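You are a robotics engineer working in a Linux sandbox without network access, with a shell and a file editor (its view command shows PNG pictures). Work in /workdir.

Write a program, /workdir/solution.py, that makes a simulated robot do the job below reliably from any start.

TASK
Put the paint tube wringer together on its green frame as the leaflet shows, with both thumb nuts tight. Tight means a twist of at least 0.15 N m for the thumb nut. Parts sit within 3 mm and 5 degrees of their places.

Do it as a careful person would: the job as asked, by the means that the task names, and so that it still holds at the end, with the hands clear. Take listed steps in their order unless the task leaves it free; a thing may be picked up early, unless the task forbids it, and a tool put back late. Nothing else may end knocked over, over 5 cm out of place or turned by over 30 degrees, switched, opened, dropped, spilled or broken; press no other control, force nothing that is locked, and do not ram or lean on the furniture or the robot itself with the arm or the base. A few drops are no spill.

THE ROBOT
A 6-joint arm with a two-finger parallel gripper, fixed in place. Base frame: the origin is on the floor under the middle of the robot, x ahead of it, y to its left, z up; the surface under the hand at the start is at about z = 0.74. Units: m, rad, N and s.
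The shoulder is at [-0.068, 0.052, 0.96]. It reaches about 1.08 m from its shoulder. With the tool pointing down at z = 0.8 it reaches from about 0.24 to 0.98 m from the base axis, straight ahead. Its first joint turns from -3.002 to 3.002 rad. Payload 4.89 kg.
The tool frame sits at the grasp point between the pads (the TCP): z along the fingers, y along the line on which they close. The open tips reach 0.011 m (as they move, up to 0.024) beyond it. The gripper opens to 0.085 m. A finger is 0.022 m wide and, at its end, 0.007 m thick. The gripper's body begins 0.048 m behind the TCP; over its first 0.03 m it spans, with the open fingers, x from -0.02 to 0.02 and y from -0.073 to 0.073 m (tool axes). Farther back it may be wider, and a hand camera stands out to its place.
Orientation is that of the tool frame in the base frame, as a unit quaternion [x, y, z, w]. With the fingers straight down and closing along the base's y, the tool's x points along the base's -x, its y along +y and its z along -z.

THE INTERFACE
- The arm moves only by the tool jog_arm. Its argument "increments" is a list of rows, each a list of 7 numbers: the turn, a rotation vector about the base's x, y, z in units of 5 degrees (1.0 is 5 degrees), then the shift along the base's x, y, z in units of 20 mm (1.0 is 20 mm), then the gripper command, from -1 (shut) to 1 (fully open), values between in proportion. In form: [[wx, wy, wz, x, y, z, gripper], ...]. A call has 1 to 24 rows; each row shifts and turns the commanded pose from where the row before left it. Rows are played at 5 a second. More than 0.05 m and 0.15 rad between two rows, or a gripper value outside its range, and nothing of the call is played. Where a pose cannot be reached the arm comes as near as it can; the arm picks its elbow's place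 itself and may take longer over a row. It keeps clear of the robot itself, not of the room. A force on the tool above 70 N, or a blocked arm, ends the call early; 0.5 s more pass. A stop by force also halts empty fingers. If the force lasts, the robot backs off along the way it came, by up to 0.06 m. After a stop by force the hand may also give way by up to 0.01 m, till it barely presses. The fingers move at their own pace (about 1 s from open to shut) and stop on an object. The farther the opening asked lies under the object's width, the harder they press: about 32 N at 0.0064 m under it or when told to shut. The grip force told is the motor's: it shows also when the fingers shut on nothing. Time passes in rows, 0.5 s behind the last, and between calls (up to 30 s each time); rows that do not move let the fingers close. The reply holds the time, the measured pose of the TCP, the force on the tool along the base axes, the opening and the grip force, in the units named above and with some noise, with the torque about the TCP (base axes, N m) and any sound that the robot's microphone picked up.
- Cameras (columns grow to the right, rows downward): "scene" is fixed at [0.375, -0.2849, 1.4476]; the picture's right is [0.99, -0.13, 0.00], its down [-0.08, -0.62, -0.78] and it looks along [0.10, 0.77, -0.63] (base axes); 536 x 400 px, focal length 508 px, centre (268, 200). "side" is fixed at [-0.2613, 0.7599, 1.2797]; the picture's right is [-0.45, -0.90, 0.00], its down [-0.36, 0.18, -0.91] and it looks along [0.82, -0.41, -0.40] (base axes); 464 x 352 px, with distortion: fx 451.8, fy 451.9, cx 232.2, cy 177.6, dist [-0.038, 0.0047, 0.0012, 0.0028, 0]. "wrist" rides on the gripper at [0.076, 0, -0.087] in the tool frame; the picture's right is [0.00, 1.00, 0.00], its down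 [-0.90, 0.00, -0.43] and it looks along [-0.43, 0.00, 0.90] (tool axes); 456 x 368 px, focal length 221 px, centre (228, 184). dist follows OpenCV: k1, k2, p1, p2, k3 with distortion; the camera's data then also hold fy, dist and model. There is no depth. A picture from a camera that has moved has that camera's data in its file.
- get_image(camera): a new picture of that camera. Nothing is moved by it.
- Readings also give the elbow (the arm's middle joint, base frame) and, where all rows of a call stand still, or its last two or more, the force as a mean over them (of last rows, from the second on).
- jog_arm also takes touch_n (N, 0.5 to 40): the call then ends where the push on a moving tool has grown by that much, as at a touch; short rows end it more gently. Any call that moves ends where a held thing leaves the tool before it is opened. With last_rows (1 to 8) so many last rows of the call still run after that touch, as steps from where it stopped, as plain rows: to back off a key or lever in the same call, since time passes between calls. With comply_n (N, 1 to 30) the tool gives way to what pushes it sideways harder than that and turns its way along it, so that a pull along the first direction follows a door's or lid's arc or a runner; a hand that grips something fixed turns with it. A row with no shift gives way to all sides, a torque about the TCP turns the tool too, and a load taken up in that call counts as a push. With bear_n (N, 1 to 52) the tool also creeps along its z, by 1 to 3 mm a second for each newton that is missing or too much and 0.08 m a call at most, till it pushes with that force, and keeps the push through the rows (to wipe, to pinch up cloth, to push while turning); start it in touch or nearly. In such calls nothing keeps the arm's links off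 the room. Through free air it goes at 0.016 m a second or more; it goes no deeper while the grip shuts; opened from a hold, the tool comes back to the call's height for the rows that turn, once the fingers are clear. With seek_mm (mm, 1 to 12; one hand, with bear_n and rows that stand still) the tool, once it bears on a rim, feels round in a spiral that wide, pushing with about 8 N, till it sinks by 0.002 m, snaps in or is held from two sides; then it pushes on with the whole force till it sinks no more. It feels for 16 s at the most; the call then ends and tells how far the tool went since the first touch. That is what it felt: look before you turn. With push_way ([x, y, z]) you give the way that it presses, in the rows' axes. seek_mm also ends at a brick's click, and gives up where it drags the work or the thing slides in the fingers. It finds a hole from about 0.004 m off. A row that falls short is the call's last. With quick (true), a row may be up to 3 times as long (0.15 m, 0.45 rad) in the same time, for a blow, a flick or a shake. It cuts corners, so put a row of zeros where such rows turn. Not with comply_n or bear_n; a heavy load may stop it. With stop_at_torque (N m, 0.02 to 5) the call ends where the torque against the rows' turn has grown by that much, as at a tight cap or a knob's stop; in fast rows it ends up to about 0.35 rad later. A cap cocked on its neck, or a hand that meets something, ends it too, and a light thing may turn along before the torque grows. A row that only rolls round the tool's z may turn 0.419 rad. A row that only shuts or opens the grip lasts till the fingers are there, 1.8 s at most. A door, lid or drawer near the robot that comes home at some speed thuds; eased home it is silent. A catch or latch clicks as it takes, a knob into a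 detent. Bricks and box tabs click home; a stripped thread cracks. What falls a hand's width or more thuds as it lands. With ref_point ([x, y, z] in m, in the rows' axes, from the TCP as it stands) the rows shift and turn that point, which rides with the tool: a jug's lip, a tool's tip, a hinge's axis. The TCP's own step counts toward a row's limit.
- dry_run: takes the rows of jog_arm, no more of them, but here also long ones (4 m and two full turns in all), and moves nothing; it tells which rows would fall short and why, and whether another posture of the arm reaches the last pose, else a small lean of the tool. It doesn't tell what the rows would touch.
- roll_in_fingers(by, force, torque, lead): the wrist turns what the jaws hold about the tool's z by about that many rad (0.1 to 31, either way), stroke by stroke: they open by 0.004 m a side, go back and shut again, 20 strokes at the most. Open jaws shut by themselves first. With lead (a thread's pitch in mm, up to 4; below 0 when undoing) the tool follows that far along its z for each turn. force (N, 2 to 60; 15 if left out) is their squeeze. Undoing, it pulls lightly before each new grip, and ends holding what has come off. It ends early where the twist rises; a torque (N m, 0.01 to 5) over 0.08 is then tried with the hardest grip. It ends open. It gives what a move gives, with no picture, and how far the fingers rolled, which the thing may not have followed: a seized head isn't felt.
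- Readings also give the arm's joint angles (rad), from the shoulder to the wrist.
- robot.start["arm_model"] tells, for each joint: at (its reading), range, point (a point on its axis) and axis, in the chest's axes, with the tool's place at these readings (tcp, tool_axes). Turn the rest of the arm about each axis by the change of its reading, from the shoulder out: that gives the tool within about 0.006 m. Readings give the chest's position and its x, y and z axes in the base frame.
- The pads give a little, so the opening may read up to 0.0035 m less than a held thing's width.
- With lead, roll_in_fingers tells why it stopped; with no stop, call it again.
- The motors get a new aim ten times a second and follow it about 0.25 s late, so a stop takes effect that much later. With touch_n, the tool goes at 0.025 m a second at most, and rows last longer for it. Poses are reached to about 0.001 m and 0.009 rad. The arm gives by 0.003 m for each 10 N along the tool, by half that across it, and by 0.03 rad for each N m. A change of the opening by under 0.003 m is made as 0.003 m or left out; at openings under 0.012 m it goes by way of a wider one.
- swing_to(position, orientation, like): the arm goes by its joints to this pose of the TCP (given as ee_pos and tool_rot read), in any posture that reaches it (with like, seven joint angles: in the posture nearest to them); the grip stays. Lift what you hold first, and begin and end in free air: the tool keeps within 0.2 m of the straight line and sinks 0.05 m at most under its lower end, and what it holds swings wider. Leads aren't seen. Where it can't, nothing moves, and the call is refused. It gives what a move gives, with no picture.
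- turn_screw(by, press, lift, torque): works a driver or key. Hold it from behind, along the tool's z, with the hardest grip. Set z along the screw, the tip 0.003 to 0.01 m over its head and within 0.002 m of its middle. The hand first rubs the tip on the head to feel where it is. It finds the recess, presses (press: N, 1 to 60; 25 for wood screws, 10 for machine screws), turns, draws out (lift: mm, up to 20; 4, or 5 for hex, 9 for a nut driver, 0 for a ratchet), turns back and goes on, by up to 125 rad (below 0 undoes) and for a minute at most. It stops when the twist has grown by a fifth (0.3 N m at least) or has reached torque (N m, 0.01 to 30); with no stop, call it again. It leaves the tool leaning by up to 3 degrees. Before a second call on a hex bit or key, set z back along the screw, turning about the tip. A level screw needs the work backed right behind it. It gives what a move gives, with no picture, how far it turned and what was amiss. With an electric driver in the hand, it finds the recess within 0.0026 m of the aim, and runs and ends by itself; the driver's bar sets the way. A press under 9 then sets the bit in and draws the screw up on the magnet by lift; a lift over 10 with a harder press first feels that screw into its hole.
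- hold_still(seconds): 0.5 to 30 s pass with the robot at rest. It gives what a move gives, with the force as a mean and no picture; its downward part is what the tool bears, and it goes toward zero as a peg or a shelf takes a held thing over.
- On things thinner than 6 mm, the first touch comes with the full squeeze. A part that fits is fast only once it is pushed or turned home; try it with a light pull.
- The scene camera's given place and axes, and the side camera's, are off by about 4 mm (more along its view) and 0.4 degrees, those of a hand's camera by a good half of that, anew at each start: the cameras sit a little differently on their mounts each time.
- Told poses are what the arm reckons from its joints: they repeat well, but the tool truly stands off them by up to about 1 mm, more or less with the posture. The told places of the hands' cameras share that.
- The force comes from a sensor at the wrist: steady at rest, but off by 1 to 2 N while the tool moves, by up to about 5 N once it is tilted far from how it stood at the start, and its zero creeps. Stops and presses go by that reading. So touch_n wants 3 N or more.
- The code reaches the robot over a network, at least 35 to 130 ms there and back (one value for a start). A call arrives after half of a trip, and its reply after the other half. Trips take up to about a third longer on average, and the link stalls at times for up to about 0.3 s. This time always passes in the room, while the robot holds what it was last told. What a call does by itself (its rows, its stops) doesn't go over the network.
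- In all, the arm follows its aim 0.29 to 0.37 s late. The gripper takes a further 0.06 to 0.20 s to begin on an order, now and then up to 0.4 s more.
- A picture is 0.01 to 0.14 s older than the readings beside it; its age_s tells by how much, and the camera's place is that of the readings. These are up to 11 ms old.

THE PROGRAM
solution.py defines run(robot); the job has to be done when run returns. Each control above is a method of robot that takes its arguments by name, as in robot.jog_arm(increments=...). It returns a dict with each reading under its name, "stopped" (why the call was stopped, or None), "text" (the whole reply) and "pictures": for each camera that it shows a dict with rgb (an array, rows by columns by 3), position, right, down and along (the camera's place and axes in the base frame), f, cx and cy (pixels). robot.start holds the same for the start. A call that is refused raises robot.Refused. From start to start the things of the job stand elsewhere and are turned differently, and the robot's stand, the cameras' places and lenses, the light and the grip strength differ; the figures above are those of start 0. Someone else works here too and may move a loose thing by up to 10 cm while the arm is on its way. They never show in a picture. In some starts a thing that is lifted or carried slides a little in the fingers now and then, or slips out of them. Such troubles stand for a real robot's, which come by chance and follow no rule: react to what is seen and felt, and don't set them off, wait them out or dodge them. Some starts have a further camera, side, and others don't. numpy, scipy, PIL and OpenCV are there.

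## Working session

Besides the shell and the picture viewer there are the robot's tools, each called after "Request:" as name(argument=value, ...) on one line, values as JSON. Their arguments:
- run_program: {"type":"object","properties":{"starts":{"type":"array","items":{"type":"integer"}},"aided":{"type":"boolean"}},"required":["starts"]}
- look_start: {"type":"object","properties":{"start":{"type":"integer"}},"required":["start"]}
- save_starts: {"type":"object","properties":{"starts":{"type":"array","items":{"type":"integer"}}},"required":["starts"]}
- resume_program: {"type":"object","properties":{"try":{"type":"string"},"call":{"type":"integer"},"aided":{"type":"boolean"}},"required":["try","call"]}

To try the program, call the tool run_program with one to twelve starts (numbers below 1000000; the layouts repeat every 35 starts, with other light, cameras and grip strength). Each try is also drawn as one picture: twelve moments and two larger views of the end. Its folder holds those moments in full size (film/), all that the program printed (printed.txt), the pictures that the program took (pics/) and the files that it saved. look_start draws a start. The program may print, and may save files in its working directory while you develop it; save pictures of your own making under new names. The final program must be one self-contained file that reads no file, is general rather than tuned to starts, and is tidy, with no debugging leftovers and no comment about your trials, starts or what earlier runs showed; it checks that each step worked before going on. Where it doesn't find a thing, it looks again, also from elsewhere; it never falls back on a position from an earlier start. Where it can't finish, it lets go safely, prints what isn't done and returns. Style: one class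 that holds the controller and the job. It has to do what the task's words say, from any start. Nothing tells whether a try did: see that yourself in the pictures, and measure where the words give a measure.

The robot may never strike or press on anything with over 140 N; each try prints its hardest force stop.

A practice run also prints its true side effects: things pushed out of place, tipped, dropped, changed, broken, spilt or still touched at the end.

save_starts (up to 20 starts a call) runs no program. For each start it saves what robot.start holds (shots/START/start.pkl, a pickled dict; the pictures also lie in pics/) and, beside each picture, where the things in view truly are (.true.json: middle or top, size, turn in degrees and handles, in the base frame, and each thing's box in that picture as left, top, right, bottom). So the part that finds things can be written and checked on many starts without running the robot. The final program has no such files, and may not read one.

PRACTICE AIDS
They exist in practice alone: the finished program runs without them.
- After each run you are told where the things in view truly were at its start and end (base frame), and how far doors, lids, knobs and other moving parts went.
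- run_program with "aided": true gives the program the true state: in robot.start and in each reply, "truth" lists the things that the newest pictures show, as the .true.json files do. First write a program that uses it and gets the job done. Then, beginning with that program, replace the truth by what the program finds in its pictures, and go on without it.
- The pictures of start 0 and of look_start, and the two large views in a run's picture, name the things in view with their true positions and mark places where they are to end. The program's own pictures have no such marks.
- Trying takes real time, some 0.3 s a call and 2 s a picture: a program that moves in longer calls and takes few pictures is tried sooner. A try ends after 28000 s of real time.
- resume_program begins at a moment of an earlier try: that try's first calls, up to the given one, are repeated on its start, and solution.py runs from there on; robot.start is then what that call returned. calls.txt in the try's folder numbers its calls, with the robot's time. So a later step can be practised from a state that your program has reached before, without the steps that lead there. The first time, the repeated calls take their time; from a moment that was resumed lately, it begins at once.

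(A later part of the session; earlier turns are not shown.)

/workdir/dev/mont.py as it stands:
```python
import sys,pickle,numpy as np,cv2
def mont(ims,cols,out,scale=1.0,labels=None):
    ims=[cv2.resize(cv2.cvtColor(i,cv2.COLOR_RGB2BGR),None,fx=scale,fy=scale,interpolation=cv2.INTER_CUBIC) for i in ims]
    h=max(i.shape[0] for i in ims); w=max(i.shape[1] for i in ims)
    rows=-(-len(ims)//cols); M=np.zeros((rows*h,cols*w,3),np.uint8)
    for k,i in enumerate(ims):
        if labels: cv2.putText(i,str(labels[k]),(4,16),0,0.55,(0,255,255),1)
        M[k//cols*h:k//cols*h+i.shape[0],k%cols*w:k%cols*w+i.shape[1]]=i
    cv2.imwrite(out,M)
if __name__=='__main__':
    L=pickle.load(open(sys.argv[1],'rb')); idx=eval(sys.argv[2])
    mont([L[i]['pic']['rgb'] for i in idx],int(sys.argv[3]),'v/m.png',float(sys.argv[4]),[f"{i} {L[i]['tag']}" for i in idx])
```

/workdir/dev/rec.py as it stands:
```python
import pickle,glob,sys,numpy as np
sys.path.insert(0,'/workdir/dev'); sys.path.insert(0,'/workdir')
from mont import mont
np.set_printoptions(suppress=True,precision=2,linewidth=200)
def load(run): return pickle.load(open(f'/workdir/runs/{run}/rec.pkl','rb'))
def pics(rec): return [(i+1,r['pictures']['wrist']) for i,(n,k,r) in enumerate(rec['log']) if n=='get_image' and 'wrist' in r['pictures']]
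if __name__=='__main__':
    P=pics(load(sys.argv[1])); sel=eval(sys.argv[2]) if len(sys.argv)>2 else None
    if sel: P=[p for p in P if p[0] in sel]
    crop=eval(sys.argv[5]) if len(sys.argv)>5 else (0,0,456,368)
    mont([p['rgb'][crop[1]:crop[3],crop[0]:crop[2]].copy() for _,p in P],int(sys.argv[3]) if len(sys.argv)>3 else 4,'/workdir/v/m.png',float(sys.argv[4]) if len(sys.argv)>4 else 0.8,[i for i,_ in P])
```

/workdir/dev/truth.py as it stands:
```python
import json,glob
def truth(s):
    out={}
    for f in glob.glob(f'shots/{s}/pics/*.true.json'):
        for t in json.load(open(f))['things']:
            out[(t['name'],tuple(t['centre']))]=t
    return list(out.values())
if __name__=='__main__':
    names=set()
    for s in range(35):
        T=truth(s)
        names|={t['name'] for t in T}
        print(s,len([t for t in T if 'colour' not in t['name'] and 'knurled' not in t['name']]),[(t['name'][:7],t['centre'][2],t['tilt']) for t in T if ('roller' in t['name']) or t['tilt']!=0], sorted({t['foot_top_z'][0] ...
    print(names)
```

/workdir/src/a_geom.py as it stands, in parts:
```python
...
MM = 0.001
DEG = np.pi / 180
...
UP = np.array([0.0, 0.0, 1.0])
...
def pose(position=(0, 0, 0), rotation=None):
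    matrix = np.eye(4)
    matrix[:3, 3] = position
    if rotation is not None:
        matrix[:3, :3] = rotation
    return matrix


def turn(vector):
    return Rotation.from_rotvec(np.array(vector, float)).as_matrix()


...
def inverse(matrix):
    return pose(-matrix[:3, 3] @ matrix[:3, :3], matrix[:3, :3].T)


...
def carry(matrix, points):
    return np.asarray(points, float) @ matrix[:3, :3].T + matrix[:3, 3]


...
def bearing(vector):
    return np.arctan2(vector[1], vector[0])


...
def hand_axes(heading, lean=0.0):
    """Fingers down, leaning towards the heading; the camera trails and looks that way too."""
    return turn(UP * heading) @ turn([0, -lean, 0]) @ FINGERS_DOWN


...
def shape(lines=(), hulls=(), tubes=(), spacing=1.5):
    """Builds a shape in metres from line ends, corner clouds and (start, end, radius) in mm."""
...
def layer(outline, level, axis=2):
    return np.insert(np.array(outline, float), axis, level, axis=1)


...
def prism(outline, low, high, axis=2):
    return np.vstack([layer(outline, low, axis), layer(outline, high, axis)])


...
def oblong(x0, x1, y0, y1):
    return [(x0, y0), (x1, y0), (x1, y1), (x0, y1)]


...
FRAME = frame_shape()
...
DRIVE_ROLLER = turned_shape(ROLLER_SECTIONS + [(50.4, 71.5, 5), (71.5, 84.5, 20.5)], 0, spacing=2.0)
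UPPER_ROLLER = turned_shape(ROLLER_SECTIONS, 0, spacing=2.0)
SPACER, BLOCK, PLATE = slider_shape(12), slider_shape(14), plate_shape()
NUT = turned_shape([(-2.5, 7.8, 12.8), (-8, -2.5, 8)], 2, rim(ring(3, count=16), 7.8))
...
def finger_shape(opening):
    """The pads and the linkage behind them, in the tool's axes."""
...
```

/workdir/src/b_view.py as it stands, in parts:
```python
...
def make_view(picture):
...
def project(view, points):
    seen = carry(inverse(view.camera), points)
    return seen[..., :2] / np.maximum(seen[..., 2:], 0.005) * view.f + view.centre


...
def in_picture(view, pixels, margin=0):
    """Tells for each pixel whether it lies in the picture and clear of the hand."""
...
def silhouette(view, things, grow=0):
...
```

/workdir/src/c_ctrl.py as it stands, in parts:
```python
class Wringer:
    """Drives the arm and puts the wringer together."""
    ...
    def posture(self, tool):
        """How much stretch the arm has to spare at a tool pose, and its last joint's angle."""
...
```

```bash
cd /workdir && for d in runs/007* runs/008* runs/009*; do echo "$d: $(tr '\n' '|' < $d/notes.txt | cut -c1-260)"; done; ls runs/009_start31; python3 -c "
import sys; sys.path.insert(0,'dev')
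from rec import *
r=load('009_start31')
for n,k,rep in r['log']:
    if n=='get_image':
        for t in rep['truth']: print(t)
        break
"
```

```text
runs/007_start0: [2] frame match 0.79 0.75|[14] label [0.   0.93]|[14] frame [643.4 445.5 740. ] -44.98 share 0.79 mount [ 78.46   0.8  -88.31] [-0.19  0.02  0.01]|[26] cpu 2|
runs/007_start27: [2] frame match 0.82 0.81|[14] label [0.   0.99]|[14] frame [678.4 622.8 740.6] -44.91 share 0.8 mount [ 75.92  -0.53 -84.39] [-0.13  0.14 -0.03]|[26] cpu 2|
runs/008_start1: [2] frame match 0.76 0.6|[14] label [0.   0.99]|[14] frame [643.5 587.5 740.9] -45.04 share 0.63 mount [ 77.37   0.56 -84.09] [-0.18  0.12  0.11]|[26] cpu 2|
runs/008_start10: [2] frame match 0.8 0.68|[14] label [0.   0.94]|[14] frame [608.  480.6 739.4] -44.51 share 0.73 mount [ 77.    -0.65 -87.67] [-0.3   0.02 -0.13]|[26] cpu 2|
runs/008_start12: [2] frame match 0.45 0.24|[2] frame match 0.75 0.69|[14] label [0.01 0.98]|[14] frame [608.  622.6 740.5] -44.75 share 0.7 mount [ 75.26   2.4  -86.45] [-0.13  0.08 -0.15]|[26] cpu 3|
runs/008_start13: [4] frame match 0.82 0.79|[16] label [0.   0.87]|[16] frame [714.1 516.3 740. ] -44.76 share 0.8 mount [ 74.97  -3.68 -85.92] [-0.35  0.13  0.02]|[28] cpu 2|
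runs/008_start14: [2] frame match 0.84 0.74|[14] label [0.01 0.66]|[14] frame [ 670.2 -490.1  739.9] -90.01 share 0.78 mount [ 74.02   2.23 -87.62] [-0.28  0.11  0.02]|[26] cpu 2|
runs/008_start15: [2] frame match 0.81 0.67|[14] label [0.03 0.93]|[14] frame [ 619.9 -440.2  739.7] -89.92 share 0.73 mount [ 75.74   0.21 -87.04] [-0.33 -0.35  0.15]|[26] cpu 2|
runs/008_start2: [2] frame match 0.73 0.76|[14] label [0.03 1.  ]|[14] frame [537.9 551.7 739.8] -44.92 share 0.75 mount [ 74.27  -1.29 -84.21] [0.07 0.13 0.  ]|[26] cpu 2|
runs/008_start3: [2] frame match 0.77 0.7|[14] label [0.01 0.99]|[14] frame [643.5 444.5 739.3] -44.92 share 0.77 mount [ 76.39   2.58 -89.5 ] [ 0.04 -0.02 -0.12]|[26] cpu 2|
runs/008_start5: [2] frame match 0.85 0.79|[14] label [0.   0.81]|[14] frame [678.8 551.5 739.6] -45.04 share 0.79 mount [ 75.85   0.02 -86.97] [-0.35  0.2  -0.03]|[26] cpu 2|
runs/008_start6: [2] frame match 0.51 0.09|[2] frame match 0.79 0.73|[14] label [0.   0.89]|[14] frame [607.4 622.1 739.8] -44.58 share 0.76 mount [ 76.24  -0.6  -88.05] [-0.38 -0.18 -0.23]|[26] cpu 3|
runs/008_start7: [2] frame match 0.69 0.69|[14] label [0.   0.98]|[14] frame [607.8 551.5 740.7] -44.77 share 0.74 mount [ 78.94   0.75 -87.01] [ 0.08  0.06 -0.18]|[26] cpu 2|
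runs/008_start9: [2] frame match 0.77 0.74|[14] label [0.   0.95]|[14] frame [678.6 551.3 739.9] -45.13 share 0.78 mount [ 78.25   0.45 -85.16] [-0.1   0.    0.06]|[26] cpu 3|
runs/009_start16: [2] frame match 0.83 0.8|[14] label [0.   0.89]|[14] frame [ 670.9 -190.6  740.8] -90.23 share 0.79 mount [ 75.83   1.78 -84.1 ] [ 0.04 -0.01  0.15]|[26] cpu 2|
runs/009_start18: [2] frame match 0.76 0.65|[14] label [0.01 0.89]|[14] frame [608.1 621.4 740.9] -44.84 share 0.71 mount [ 76.2   -2.96 -87.71] [-0.22  0.26 -0.09]|[26] cpu 2|
runs/009_start20: [2] frame match 0.75 0.75|[14] label [0. 1.]|[14] frame [714.7 515.6 739.9] -45.08 share 0.75 mount [ 77.73  -0.95 -87.65] [-0.22  0.13  0.13]|[26] cpu 2|
runs/009_start21: [2] frame match 0.78 0.76|[14] label [0.01 0.94]|[14] frame [ 552.4 -537.2  741.3] -134.92 share 0.76 mount [ 74.16   2.31 -86.28] [ 0.04 -0.13  0.42]|[26] cpu 2|
runs/009_start23: [2] frame match 0.76 0.68|[14] label [0.   0.88]|[14] frame [678.4 481.  739.8] -45.0 share 0.78 mount [ 75.52   3.71 -86.1 ] [-0.03 -0.17 -0.16]|[26] cpu 2|
runs/009_start24: [2] frame match 0.77 0.7|[14] label [0.01 0.97]|[14] frame [ 411.3 -678.1  739.9] -135.0 share 0.75 mount [ 76.37   2.64 -85.66] [ 0.12 -0.25 -0.  ]|[26] cpu 2|
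runs/009_start26: [2] frame match 0.8 0.62|[14] label [0.01 0.91]|[14] frame [ 620.6 -539.9  741.9] -89.8 share 0.7 mount [ 73.44  -1.96 -85.65] [-0.04 -0.22 -0.2 ]|[26] cpu 2|
runs/009_start28: [2] frame match 0.81 0.79|[14] label [0.   0.97]|[14] frame [607.9 551.5 741.2] -44.96 share 0.78 mount [ 76.1    1.46 -86.83] [-0.3   0.07 -0.02]|[26] cpu 2|
runs/009_start30: [4] frame match 0.69 0.67|[16] label [0.05 1.  ]|[16] frame [920.1 -40.7 740.6] -90.11 share 0.73 mount [ 76.87  -0.63 -88.5 ] [-0.13  0.12 -0.07]|[28] cpu 2|
runs/009_start31: [2] frame match 0.8 0.75|[14] label [0.   0.97]|[14] frame [644.3 445.5 740.3] -45.03 share 0.77 mount [ 75.75   1.   -84.81] [-0.22 -0.02  0.23]|[26] cpu 2|
runs/009_start32: [2] frame match 0.89 0.71|[14] label [0.   0.46]|[14] frame [ 870.  -140.2  740.5] -90.04 share 0.73 mount [ 72.87   2.82 -85.03] [-0.2  -0.48  0.01]|[26] cpu 2|
runs/009_start33: [2] frame match 0.78 0.74|[14] label [0.   0.98]|[14] frame [714.  587.2 740.8] -45.12 share 0.78 mount [ 76.94   1.41 -89.31] [-0.01 -0.26  0.02]|[26] cpu 2|
calls.txt
film
film.png
notes.txt
pics
printed.txt
rec.pkl
solution.py
{'name': 'drive roller', 'centre': [0.734, 0.394, 0.757], 'size': [0.136, 0.042, 0.042], 'yaw': 38.0, 'tilt': 4, 'foot_top_z': [0.731, 0.783]}
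{'name': 'upper roller', 'centre': [0.617, 0.539, 0.756], 'size': [0.101, 0.027, 0.027], 'yaw': -122.0, 'tilt': 4, 'foot_top_z': [0.739, 0.773]}
{'name': 'brass spacer', 'centre': [0.485, 0.658, 0.746], 'size': [0.019, 0.024, 0.012], 'yaw': 152.0, 'tilt': 0, 'foot_top_z': [0.74, 0.752]}
{'name': 'pressure block', 'centre': [0.388, 0.296, 0.747], 'size': [0.019, 0.024, 0.014], 'yaw': 161.0, 'tilt': 0, 'foot_top_z': [0.74, 0.754]}
{'name': 'brass spacer', 'centre': [0.339, 0.521, 0.746], 'size': [0.019, 0.024, 0.012], 'yaw': 116.0, 'tilt': 0, 'foot_top_z': [0.74, 0.752]}
{'name': 'pressure block', 'centre': [0.464, 0.604, 0.747], 'size': [0.019, 0.024, 0.014], 'yaw': 114.0, 'tilt': 0, 'foot_top_z': [0.74, 0.754]}
{'name': 'bridge plate', 'centre': [0.625, 0.256, 0.745], 'size': [0.116, 0.056, 0.01], 'yaw': -127.0, 'tilt': 0, 'foot_top_z': [0.74, 0.75]}
{'name': 'thumb nut', 'centre': [0.47, 0.545, 0.748], 'size': [0.026, 0.026, 0.016], 'yaw': 149.0, 'tilt': 0, 'foot_top_z': [0.74, 0.756]}
{'name': 'thumb nut', 'centre': [0.457, 0.436, 0.748], 'size': [0.026, 0.026, 0.016], 'yaw': 119.0, 'tilt': 0, 'foot_top_z': [0.74, 0.756]}
{'name': 'roller rest', 'centre': [0.778, 0.297, 0.753], 'size': [0.11, 0.12, 0.026], 'yaw': -45.0, 'tilt': 0, 'foot_top_z': [0.74, 0.766]}
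{'name': 'leaflet', 'centre': [0.822, 0.664, 0.873], 'size': [0.42, 0.193, 0.265], 'yaw': -52.0, 'tilt': 0, 'foot_top_z': [0.74, 1.005]}
```

```bash
cd /workdir && python3 dev/rec.py 009_start31 None 4 0.9
```

```text
(no output)
```

View /workdir/v/m.png

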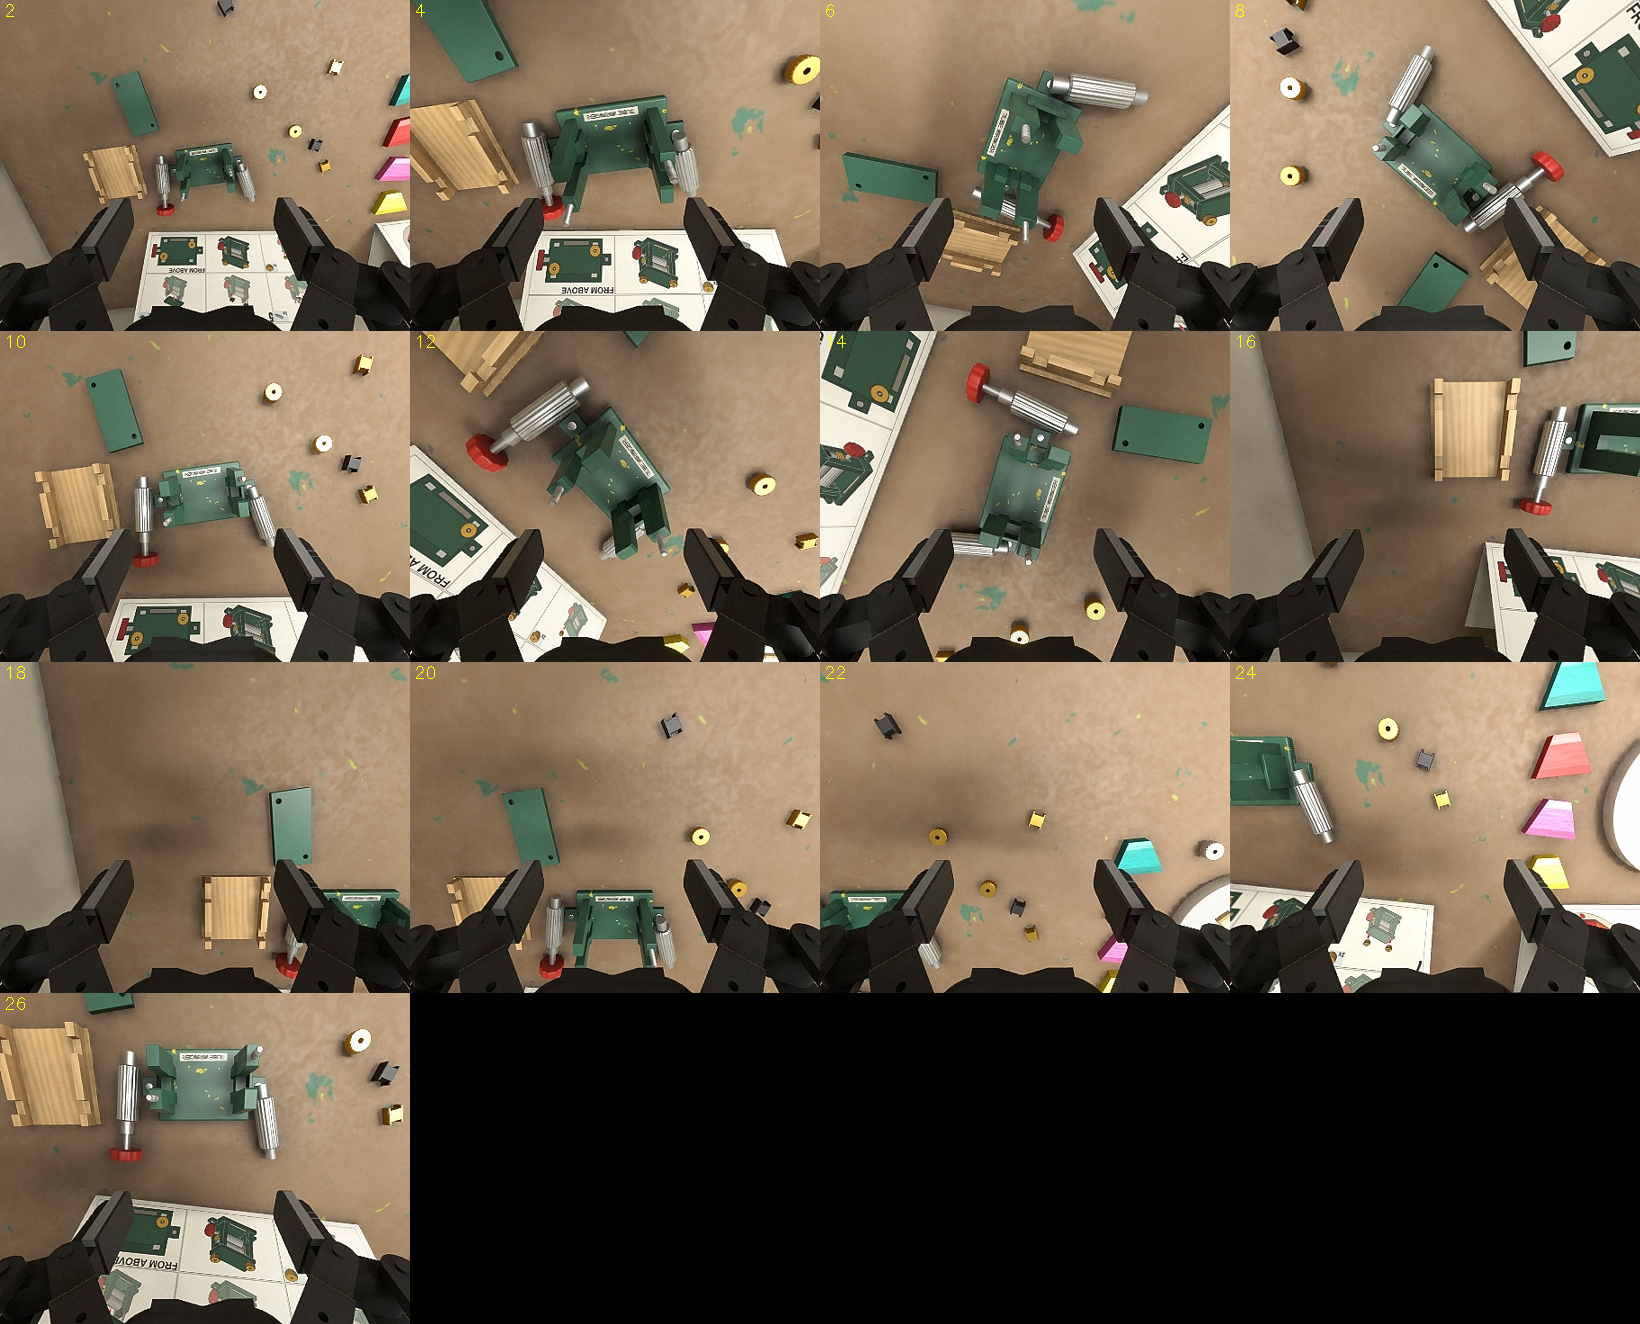

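```bash
cd /workdir && cat src/a_geom.py src/b_view.py src/c_ctrl.py > dev/lib.py && cat > dev/reach.py <<'EOF'
import sys,pickle; sys.path.insert(0,'dev')
from lib import *
from truth import truth
class R: pass
fr=pickle.load(open('dev/frames.pkl','rb'))
print(type(fr), fr[0])
r=R(); r.start=pickle.load(open('shots/0/start.pkl','rb')); j=Wringer(r)
print(j.arm)
for z in (0.76,0.8,0.85,0.9,0.95):
    o=[]
    for lean in (0,10,20,30):
        d=0.8
        while j.posture(pose((j.arm.shoulder[0]+d,0,z),hand_axes(0,lean*DEG)))[0]>0.003: d+=0.001
        o.append(round(d,3))
    print(z,o)
for s in range(35):
    out=[]
    for t in truth(s):
        if t['name'] in('drive roller','upper roller','brass spacer','pressure block','bridge plate','thumb nut'):
            c=np.array(t['centre']); v=c-j.arm.shoulder; d=np.hypot(*v[:2])
            if d>0.905: out.append((t['name'][:6],round(d,3),int(round((t['yaw']-bearing(v)/DEG+90)%180-90))))
    if out: print(s,out)
EOF
python3 dev/reach.py
```

```text
<class 'dict'> [[ 7.06227120e-01  7.07985350e-01  5.95124729e-13  6.38922636e-01]
 [-7.07985350e-01  7.06227120e-01 -6.44514402e-13  4.42893480e-01]
 [-8.76599977e-13  3.38339609e-14  1.00000000e+00  7.40000000e-01]
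 [ 0.00000000e+00  0.00000000e+00  0.00000000e+00  1.00000000e+00]]
namespace(shoulder=array([6.0e-02, 2.0e-04, 9.6e-01]), offset=np.float64(0.13398294), span=np.float64(0.8170152851756877), wrist=np.float64(0.09996399999999996), hand=np.float64(0.24206455999999998), roll_limit=3.05433)
0.76 [0.923, 0.965, 1.001, 1.031]
0.8 [0.92, 0.963, 1.001, 1.032]
0.85 [0.914, 0.957, 0.997, 1.031]
0.9 [0.904, 0.949, 0.99, 1.026]
0.95 [0.891, 0.937, 0.98, 1.018]
5 [('drive ', np.float64(0.975), 76), ('pressu', np.float64(0.918), -82)]
6 [('upper ', np.float64(0.931), 56)]
9 [('upper ', np.float64(0.969), 69), ('pressu', np.float64(0.914), -17)]
12 [('pressu', np.float64(0.913), 73), ('brass ', np.float64(0.989), 12)]
13 [('drive ', np.float64(0.913), 61), ('upper ', np.float64(0.965), 26), ('thumb ', np.float64(0.973), -75)]
17 [('upper ', np.float64(0.947), 28), ('brass ', np.float64(0.931), -57)]
18 [('upper ', np.float64(0.945), -61), ('thumb ', np.float64(0.941), 6)]
20 [('brass ', np.float64(0.948), 88)]
23 [('pressu', np.float64(0.909), -83), ('thumb ', np.float64(0.911), 14)]
25 [('thumb ', np.float64(0.909), 71)]
26 [('thumb ', np.float64(0.963), 27)]
27 [('pressu', np.float64(0.954), -8), ('brass ', np.float64(0.919), -38), ('thumb ', np.float64(0.915), -73)]
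28 [('brass ', np.float64(0.938), 46), ('thumb ', np.float64(0.91), -42)]
29 [('pressu', np.float64(0.908), -64)]
30 [('drive ', np.float64(0.939), -68), ('pressu', np.float64(0.943), -4)]
32 [('upper ', np.float64(0.917), -26), ('thumb ', np.float64(0.913), -66)]
33 [('pressu', np.float64(0.987), -18)]
34 [('pressu', np.float64(0.936), -51)]
```

```bash
cd /workdir && cat > dev/data.py <<'EOF'
import sys,glob,os; sys.path.insert(0,'/workdir/dev')
from rec import *
import lib
from lib import *
RUNS=sorted(os.path.basename(d) for p in ('007','008','009') for d in glob.glob(f'/workdir/runs/{p}_*'))
SH={'drive roller':DRIVE_ROLLER,'upper roller':UPPER_ROLLER,'brass spacer':SPACER,'pressure block':BLOCK,'bridge plate':PLATE,'thumb nut':NUT}
def true_pose(t):
    R=turn(UP*t['yaw']*DEG); c=np.array(t['centre'])
    if t['name']=='drive roller':
        R=R@turn([0,-t['tilt']*DEG,0]); c=c-R[:,0]*0.0175
    return pose(c,R)
def views(run):
    r=load(run); V=[]; T={}; last=r['start']
    for i,(n,k,rep) in enumerate(r['log']):
        if n!='get_image': last=rep; continue
        v=make_view(rep['pictures']['wrist'])
        v.tool=pose(last['ee_pos'],v.camera[:3,:3]@r['extra']['told'][:3,:3].T)
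        v.camera=v.tool@r['extra']['mount']
        v.blind=silhouette(v,[(finger_shape(last['width']),v.tool)],grow=2); v.no=i+1; v.width=last['width']
        V.append(v)
        for t in rep.get('truth',[]): T[(t['name'],tuple(np.round(t['centre'],2)))]=t
    return r,V,list(T.values())
EOF
cat > dev/col.py <<'EOF'
from data import *
import pickle
S={k:[] for k in list(SH)+['table','wood','frame']}; tabs=[]
for run in RUNS:
    r,V,T=views(run)
    for v in V:
        logs=np.log(cv2.GaussianBlur(v.image,(0,0),0.7)+6)
        F=np.stack([logs[...,0]-logs[...,1],logs[...,1]-logs[...,2],logs[...,1]],-1)
        brown=(F[...,0]>0.1)&(F[...,0]<0.45)&(F[...,1]>0.05)&~v.blind
        tab=np.median(F[brown],axis=0); tabs.append(tab)
        fm=silhouette(v,[(FRAME,r['extra']['frame'])],3)
        for t in T:
            if t['name'] in SH:
                m=silhouette(v,[(SH[t['name']],true_pose(t))]).astype(np.uint8)
                m=(cv2.erode(m,np.ones((5,5),np.uint8))>0)&~v.blind&~fm
                if m.sum()>30:
                    f=F[m]; S[t['name']].append(np.c_[f,np.tile(tab,(len(f),1))][::max(1,len(f)//60)])
            if t['name']=='roller rest':
                m=silhouette(v,[(shape(hulls=[prism(oblong(-45,45,-50,50),0,8)]),pose((*t['centre'][:2],0.74),turn(UP*t['yaw']*DEG)))])&~v.blind&~fm
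                if m.sum()>30:
                    f=F[m]; S['wood'].append(np.c_[f,np.tile(tab,(len(f),1))][::max(1,len(f)//60)])
        f=F[brown]; S['table'].append(np.c_[f,np.tile(tab,(len(f),1))][::max(1,len(f)//200)])
    print(run,np.round(np.min(tabs[-13:],0),2),np.round(np.max(tabs[-13:],0),2))
S={k:np.vstack(x) for k,x in S.items() if x}
pickle.dump(S,open('col.pkl','wb'))
EOF
cd dev && python3 col.py && python3 - <<'EOF'
import pickle,numpy as np,cv2
S=pickle.load(open('col.pkl','rb'))
ims=[]
for row in (0,1):
  r=[]
  for k,a in S.items():
    x=a[:,0]/a[:,3] if row==0 else a[:,2]-a[:,5]; y=a[:,1]-a[:,4]
    H,_,_=np.histogram2d(y,x,bins=100,range=[(-0.6,1.4),(-2,2) if row==0 else (-2.5,1.5)])
    im=np.uint8(255*np.log1p(H)/np.log1p(H.max()))[::-1]; im=cv2.applyColorMap(cv2.resize(im,None,fx=2.2,fy=2.2,interpolation=0),cv2.COLORMAP_INFERNO)
    for g in range(0,221,55): im[:,min(g,219)]=90
    im[int(220*1.4/2)]=90; im[int(220*0.4/2)]=90
    cv2.putText(im,k,(4,14),0,0.5,(255,255,255),1); r.append(im)
  ims.append(np.hstack(r))
cv2.imwrite('../v/m.png',np.vstack(ims))
EOF
```

```text
007_start0 [0.19 0.26 4.52] [0.21 0.28 4.88]
007_start27 [0.17 0.23 4.67] [0.19 0.25 5.02]
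008_start1 [0.18 0.23 4.36] [0.2  0.25 4.92]
008_start10 [0.15 0.22 4.73] [0.16 0.23 5.08]
008_start12 [0.2  0.2  4.68] [0.21 0.22 4.97]
008_start13 [0.17 0.19 4.51] [0.19 0.22 4.91]
008_start14 [0.15 0.19 4.58] [0.18 0.22 5.  ]
008_start15 [0.17 0.19 4.64] [0.19 0.21 5.02]
008_start2 [0.22 0.24 4.67] [0.24 0.25 4.99]
008_start3 [0.21 0.26 4.68] [0.23 0.28 5.  ]
008_start5 [0.14 0.17 4.56] [0.15 0.19 5.02]
008_start6 [0.15 0.17 4.8 ] [0.17 0.2  5.15]
008_start7 [0.21 0.25 4.63] [0.23 0.27 4.94]
008_start9 [0.22 0.26 4.5 ] [0.24 0.27 4.9 ]
009_start16 [0.18 0.21 4.47] [0.2  0.23 4.94]
009_start18 [0.18 0.23 4.66] [0.2  0.25 5.02]
009_start20 [0.2  0.25 4.62] [0.22 0.27 5.03]
009_start21 [0.19 0.27 4.78] [0.21 0.29 5.22]
009_start23 [0.18 0.19 4.78] [0.21 0.22 5.19]
009_start24 [0.2  0.2  4.61] [0.23 0.23 5.06]
009_start26 [0.18 0.23 4.69] [0.21 0.26 5.12]
009_start28 [0.16 0.17 4.69] [0.18 0.19 5.02]
009_start30 [0.23 0.26 4.56] [0.26 0.28 4.99]
009_start31 [0.17 0.22 4.6 ] [0.19 0.25 5.05]
009_start32 [0.11 0.14 4.45] [0.11 0.16 4.74]
009_start33 [0.18 0.22 4.69] [0.2  0.24 5.13]
```

View /workdir/v/m.png

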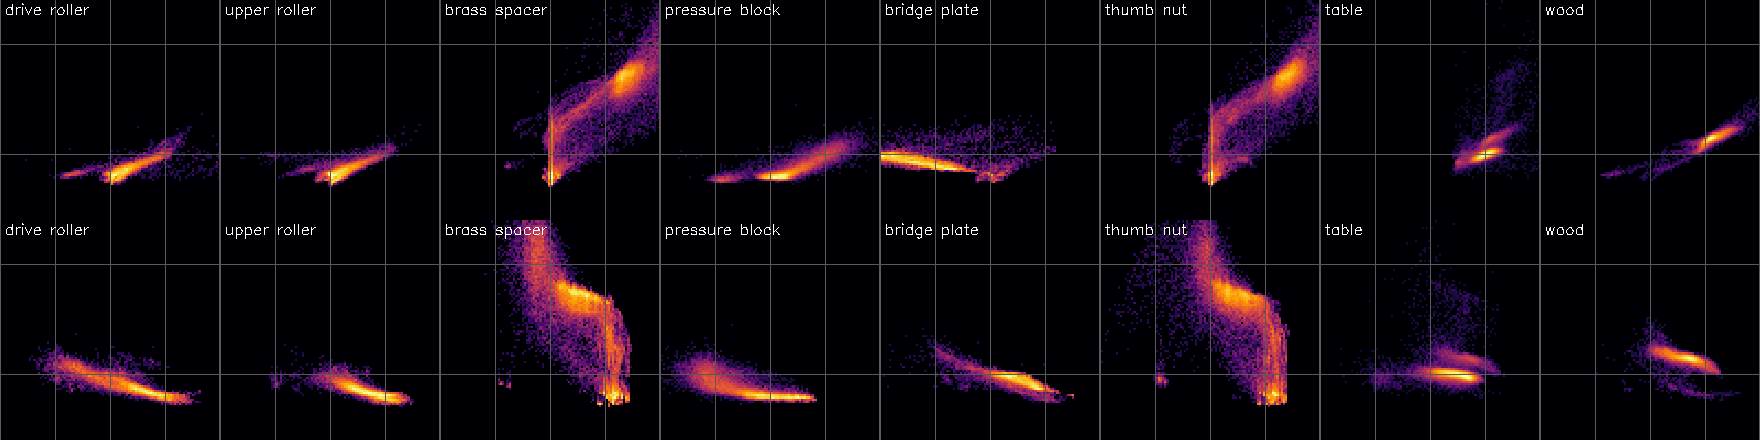

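```bash
cd /workdir && cat > dev/near.py <<'EOF'
import sys,pickle; sys.path.insert(0,'dev')
from lib import *
from truth import truth
fr=pickle.load(open('dev/frames.pkl','rb'))
P=('drive roller','upper roller','brass spacer','pressure block','bridge plate','thumb nut')
seen={}
for s in range(35):
    T=truth(s); B=inverse(fr[s]); fy=bearing(fr[s][:,0])/DEG
    for t in T:
        if t['name'] not in P: seen.setdefault(t['name'],[]).append(np.r_[carry(B,t['centre'])/MM,(t['yaw']-fy+180)%360-180,np.array(t['size'])/MM])
    L=[t for t in T if t['name']=='leaflet']
    if L:
        L=min(L,key=lambda t:abs(carry(B,t['centre'])[0])); LP=inverse(pose(L['centre'],turn(UP*L['yaw']*DEG)))
        g=[(round((-carry(LP,t['centre'])[1]-L['size'][1]/2)/MM),t['name'][:6]) for t in T if t['name'] in P]
        O=[t for t in T if t['name'] not in P and 'leaf' not in t['name'] and 'rest' not in t['name']]
        o=[(round(np.hypot(*(np.array(t['centre'])-u['centre'])[:2])/MM),t['name'][:6],u['name'][:12]) for t in T if t['name'] in P for u in O]
        print(s,sorted(g)[:2],sorted(o)[:1])
for k,v in seen.items():
    v=np.array(v); print(k,len(v),v.min(0).round(),v.max(0).round())
EOF
python3 dev/near.py; cd dev; python3 rec.py 008_start10 "[4,6,10,12,14,16]" 3 1.3
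```

```text
26 [(68, 'brass '), (78, 'pressu')] [(159, 'brass ', 'red colour b')]
teal colour block 11 [-426. -199.    8.    5.   74.   52.   16.] [-296.  -85.    8.   21.   74.   52.   16.]
knurled knob 8 [-536. -237.    8.   -0.   28.   28.   16.] [-400. -106.    8.   15.   28.   28.   16.]
red colour block 6 [-427. -117.    8.    6.   74.   52.   16.] [-317.  -15.    8.   21.   74.   52.   16.]
pink colour block 4 [-428.  -35.    8.   -7.   74.   52.   16.] [-339.   70.    8.    8.   74.   52.   16.]
roller rest 3 [190. -63.  13. -13. 110. 120.  26.] [206.  -8.  13.   0. 110. 120.  26.]
wheel disc 3 [-617.   29.   33.    0.  232.  232.   66.] [-587.   40.   33.    1.  232.  232.   66.]
three-armed pointer 2 [-699. -120.    7. -180.   90.   78.   14.] [-671. -111.    7. -179.   90.   78.   14.]
yellow colour block 2 [-429.  140.    8.    3.   74.   52.   16.] [-397.  144.    8.    4.   74.   52.   16.]
leaflet 1 [-620.  301.  133.    1.  420.  193.  265.] [-620.  301.  133.    1.  420.  193.  265.]
```

View /workdir/v/m.png

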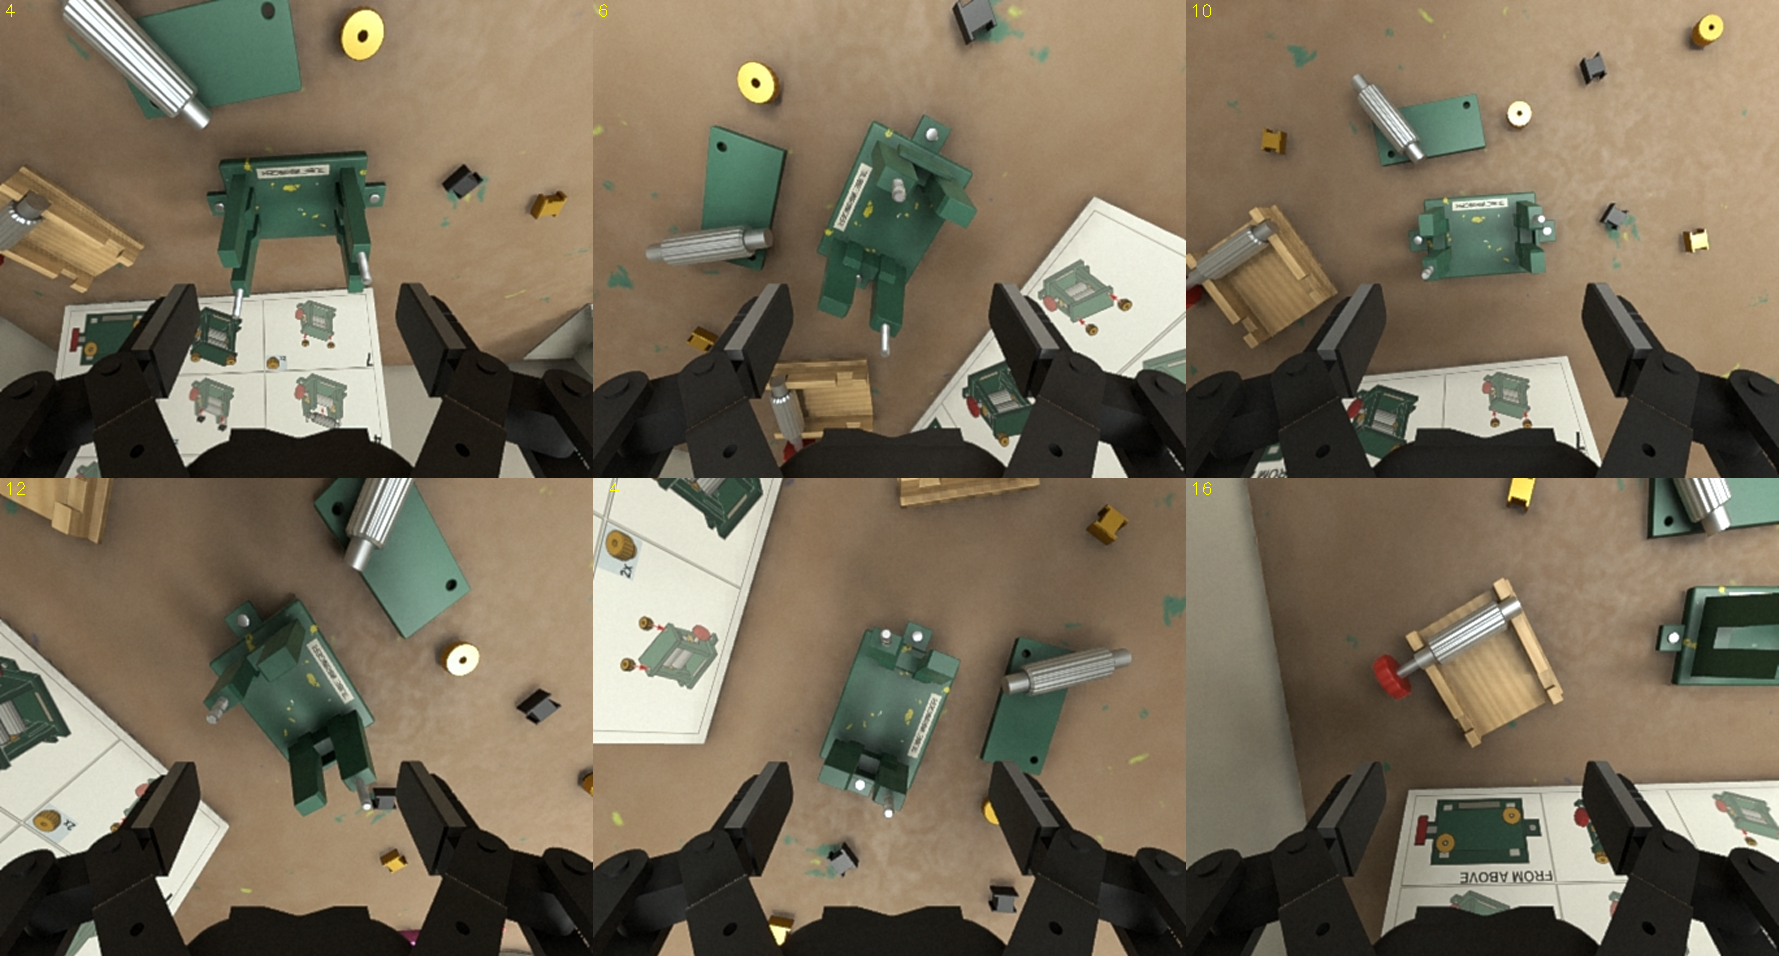

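```bash
cd /workdir/dev && cat > near.py <<'EOF'
from data import *
P=SH; seen={}
for run in RUNS:
    r,V,T=views(run); F=r['extra']['frame']; B=inverse(F); fy=bearing(F[:,0])/DEG
    for t in T:
        if t['name'] not in P: seen.setdefault(t['name']+str(carry(B,t['centre'])[0]<-0.3),[]).append(np.r_[carry(B,t['centre'])/MM,(t['yaw']-fy+180)%360-180,np.array(t['size'])/MM])
    L=[t for t in T if t['name']=='leaflet']
    L=min(L,key=lambda t:abs(carry(B,t['centre'])[0])); LP=inverse(pose(L['centre'],turn(UP*L['yaw']*DEG)))
    g=[(round((-carry(LP,t['centre'])[1]-L['size'][1]/2)/MM),round(carry(LP,t['centre'])[0]/MM),t['name'][:6]) for t in T if t['name'] in P]
    O=[t for t in T if t['name'] not in P and 'leaf' not in t['name'] and 'rest' not in t['name']]
    o=[(round(np.hypot(*(np.array(t['centre'])-u['centre'])[:2])/MM),t['name'][:6],u['name'][:12]) for t in T if t['name'] in P for u in O]
    print(run,sum(t['name'] in P for t in T),sorted(g)[:2],sorted(o)[:1])
for k,v in seen.items():
    v=np.array(v); print(k,len(v),v.min(0).round(),v.max(0).round())
# cradle overlay
out=[]
for run in ('009_start31','008_start1','008_start5'):
    r,V,T=views(run); t=[t for t in T if t['name']=='roller rest'][0]; Pz=pose((*t['centre'][:2],0.74),turn(UP*t['yaw']*DEG))
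    for v in V:
        c=project(v,carry(Pz,(0,0,0.01)))
        if in_picture(v,c[None],45)[0] and len(out)<12 and v.no>2:
            im=cv2.resize(np.uint8(v.image),None,fx=3,fy=3,interpolation=cv2.INTER_CUBIC)
            for z,col in((0,(0,0,255)),(0.026,(255,0,0))):
                q=(project(v,carry(Pz,layer(np.array(oblong(-55,55,-60,60))*MM,z)))+0.5)*3-0.5
                cv2.polylines(im,[np.int32(q*8)],True,col,1,cv2.LINE_AA,3)
            x,y=np.int32(c*3); im=np.pad(im,((220,220),(220,220),(0,0)))[y:y+440,x:x+440]; out.append(im)
mont(out,4,'../v/m.png')
EOF
python3 near.py
```

```text
007_start0 9 [(95, 33, 'brass '), (107, -26, 'pressu')] [(156, 'pressu', 'teal colour ')]
007_start27 9 [(99, -43, 'pressu'), (145, -105, 'thumb ')] [(250, 'brass ', 'teal colour ')]
008_start1 9 [(43, -218, 'pressu'), (130, -93, 'brass ')] [(163, 'pressu', 'pink colour ')]
008_start10 9 [(120, -366, 'brass '), (154, 153, 'drive ')] [(185, 'brass ', 'pink colour ')]
008_start12 9 [(73, -204, 'brass '), (119, -7, 'pressu')] [(252, 'thumb ', 'teal colour ')]
008_start13 9 [(64, 27, 'thumb '), (87, 120, 'upper ')] [(145, 'pressu', 'teal colour ')]
008_start14 9 [(-72, -307, 'bridge'), (5, -326, 'pressu')] [(171, 'brass ', 'teal colour ')]
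008_start15 9 [(-51, -332, 'thumb '), (19, -298, 'pressu')] [(118, 'thumb ', 'red colour b')]
008_start2 9 [(37, -305, 'pressu'), (48, 32, 'thumb ')] [(173, 'pressu', 'red colour b')]
008_start3 9 [(59, -95, 'pressu'), (74, 120, 'thumb ')] [(200, 'pressu', 'teal colour ')]
008_start5 9 [(73, 164, 'drive '), (130, -168, 'pressu')] [(168, 'pressu', 'pink colour ')]
008_start6 9 [(101, 33, 'upper '), (145, -202, 'thumb ')] [(144, 'pressu', 'red colour b')]
008_start7 9 [(88, -7, 'bridge'), (165, -281, 'thumb ')] [(257, 'thumb ', 'red colour b')]
008_start9 9 [(80, 237, 'upper '), (102, -78, 'pressu')] [(103, 'brass ', 'red colour b')]
009_start16 9 [(81, 77, 'drive '), (120, -203, 'bridge')] [(117, 'thumb ', 'red colour b')]
009_start18 9 [(57, 212, 'upper '), (62, 52, 'thumb ')] [(221, 'pressu', 'teal colour ')]
009_start20 9 [(59, -48, 'brass '), (154, 144, 'thumb ')] [(228, 'thumb ', 'teal colour ')]
009_start21 9 [(75, 48, 'upper '), (91, -98, 'brass ')] [(87, 'pressu', 'red colour b')]
009_start23 9 [(45, -53, 'thumb '), (53, 30, 'pressu')] [(158, 'thumb ', 'teal colour ')]
009_start24 9 [(71, -204, 'brass '), (80, 0, 'thumb ')] [(200, 'pressu', 'teal colour ')]
009_start26 9 [(49, -104, 'brass '), (57, -210, 'pressu')] [(159, 'brass ', 'red colour b')]
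009_start28 9 [(51, -322, 'brass '), (68, 129, 'thumb ')] [(81, 'pressu', 'teal colour ')]
009_start30 9 [(95, 171, 'pressu'), (107, 8, 'drive ')] [(254, 'thumb ', 'red colour b')]
009_start31 9 [(139, 159, 'drive '), (142, -28, 'upper ')] [(160, 'brass ', 'pink colour ')]
009_start32 9 [(101, -3, 'brass '), (106, 103, 'thumb ')] [(128, 'thumb ', 'red colour b')]
009_start33 9 [(86, 60, 'pressu'), (196, -216, 'brass ')] [(151, 'brass ', 'red colour b')]
roller restFalse 26 [ 182. -110.   11.  -34.  110.  120.   26.] [263.  26.  14.  29. 110. 120.  26.]
leafletFalse 26 [-84. 213. 131.  -8. 420. 193. 265.] [120. 303. 134.  14. 420. 193. 265.]
red colour blockTrue 26 [-421.  -23.    6.    6.   74.   52.   16.] [-418.  -16.    9.    6.   74.   52.   16.]
pink colour blockTrue 26 [-421.   62.    6.   -7.   74.   52.   16.] [-418.   69.    9.   -7.   74.   52.   16.]
teal colour blockTrue 26 [-421. -108.    6.    6.   74.   52.   16.] [-419. -101.    9.    6.   74.   52.   16.]
knurled knobTrue 26 [-531. -118.    6.   -0.   28.   28.   16.] [-529. -110.    9.    0.   28.   28.   16.]
yellow colour blockTrue 26 [-421.  147.    6.    3.   74.   52.   16.] [-418.  154.    9.    3.   74.   52.   16.]
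wheel discTrue 26 [-611.   37.   31.   -0.  232.  232.   66.] [-609.   45.   34.    0.  232.  232.   66.]
leafletTrue 2 [-611.  309.  133.   -0.  420.  193.  265.] [-610.  310.  134.   -0.  420.  193.  265.]
```

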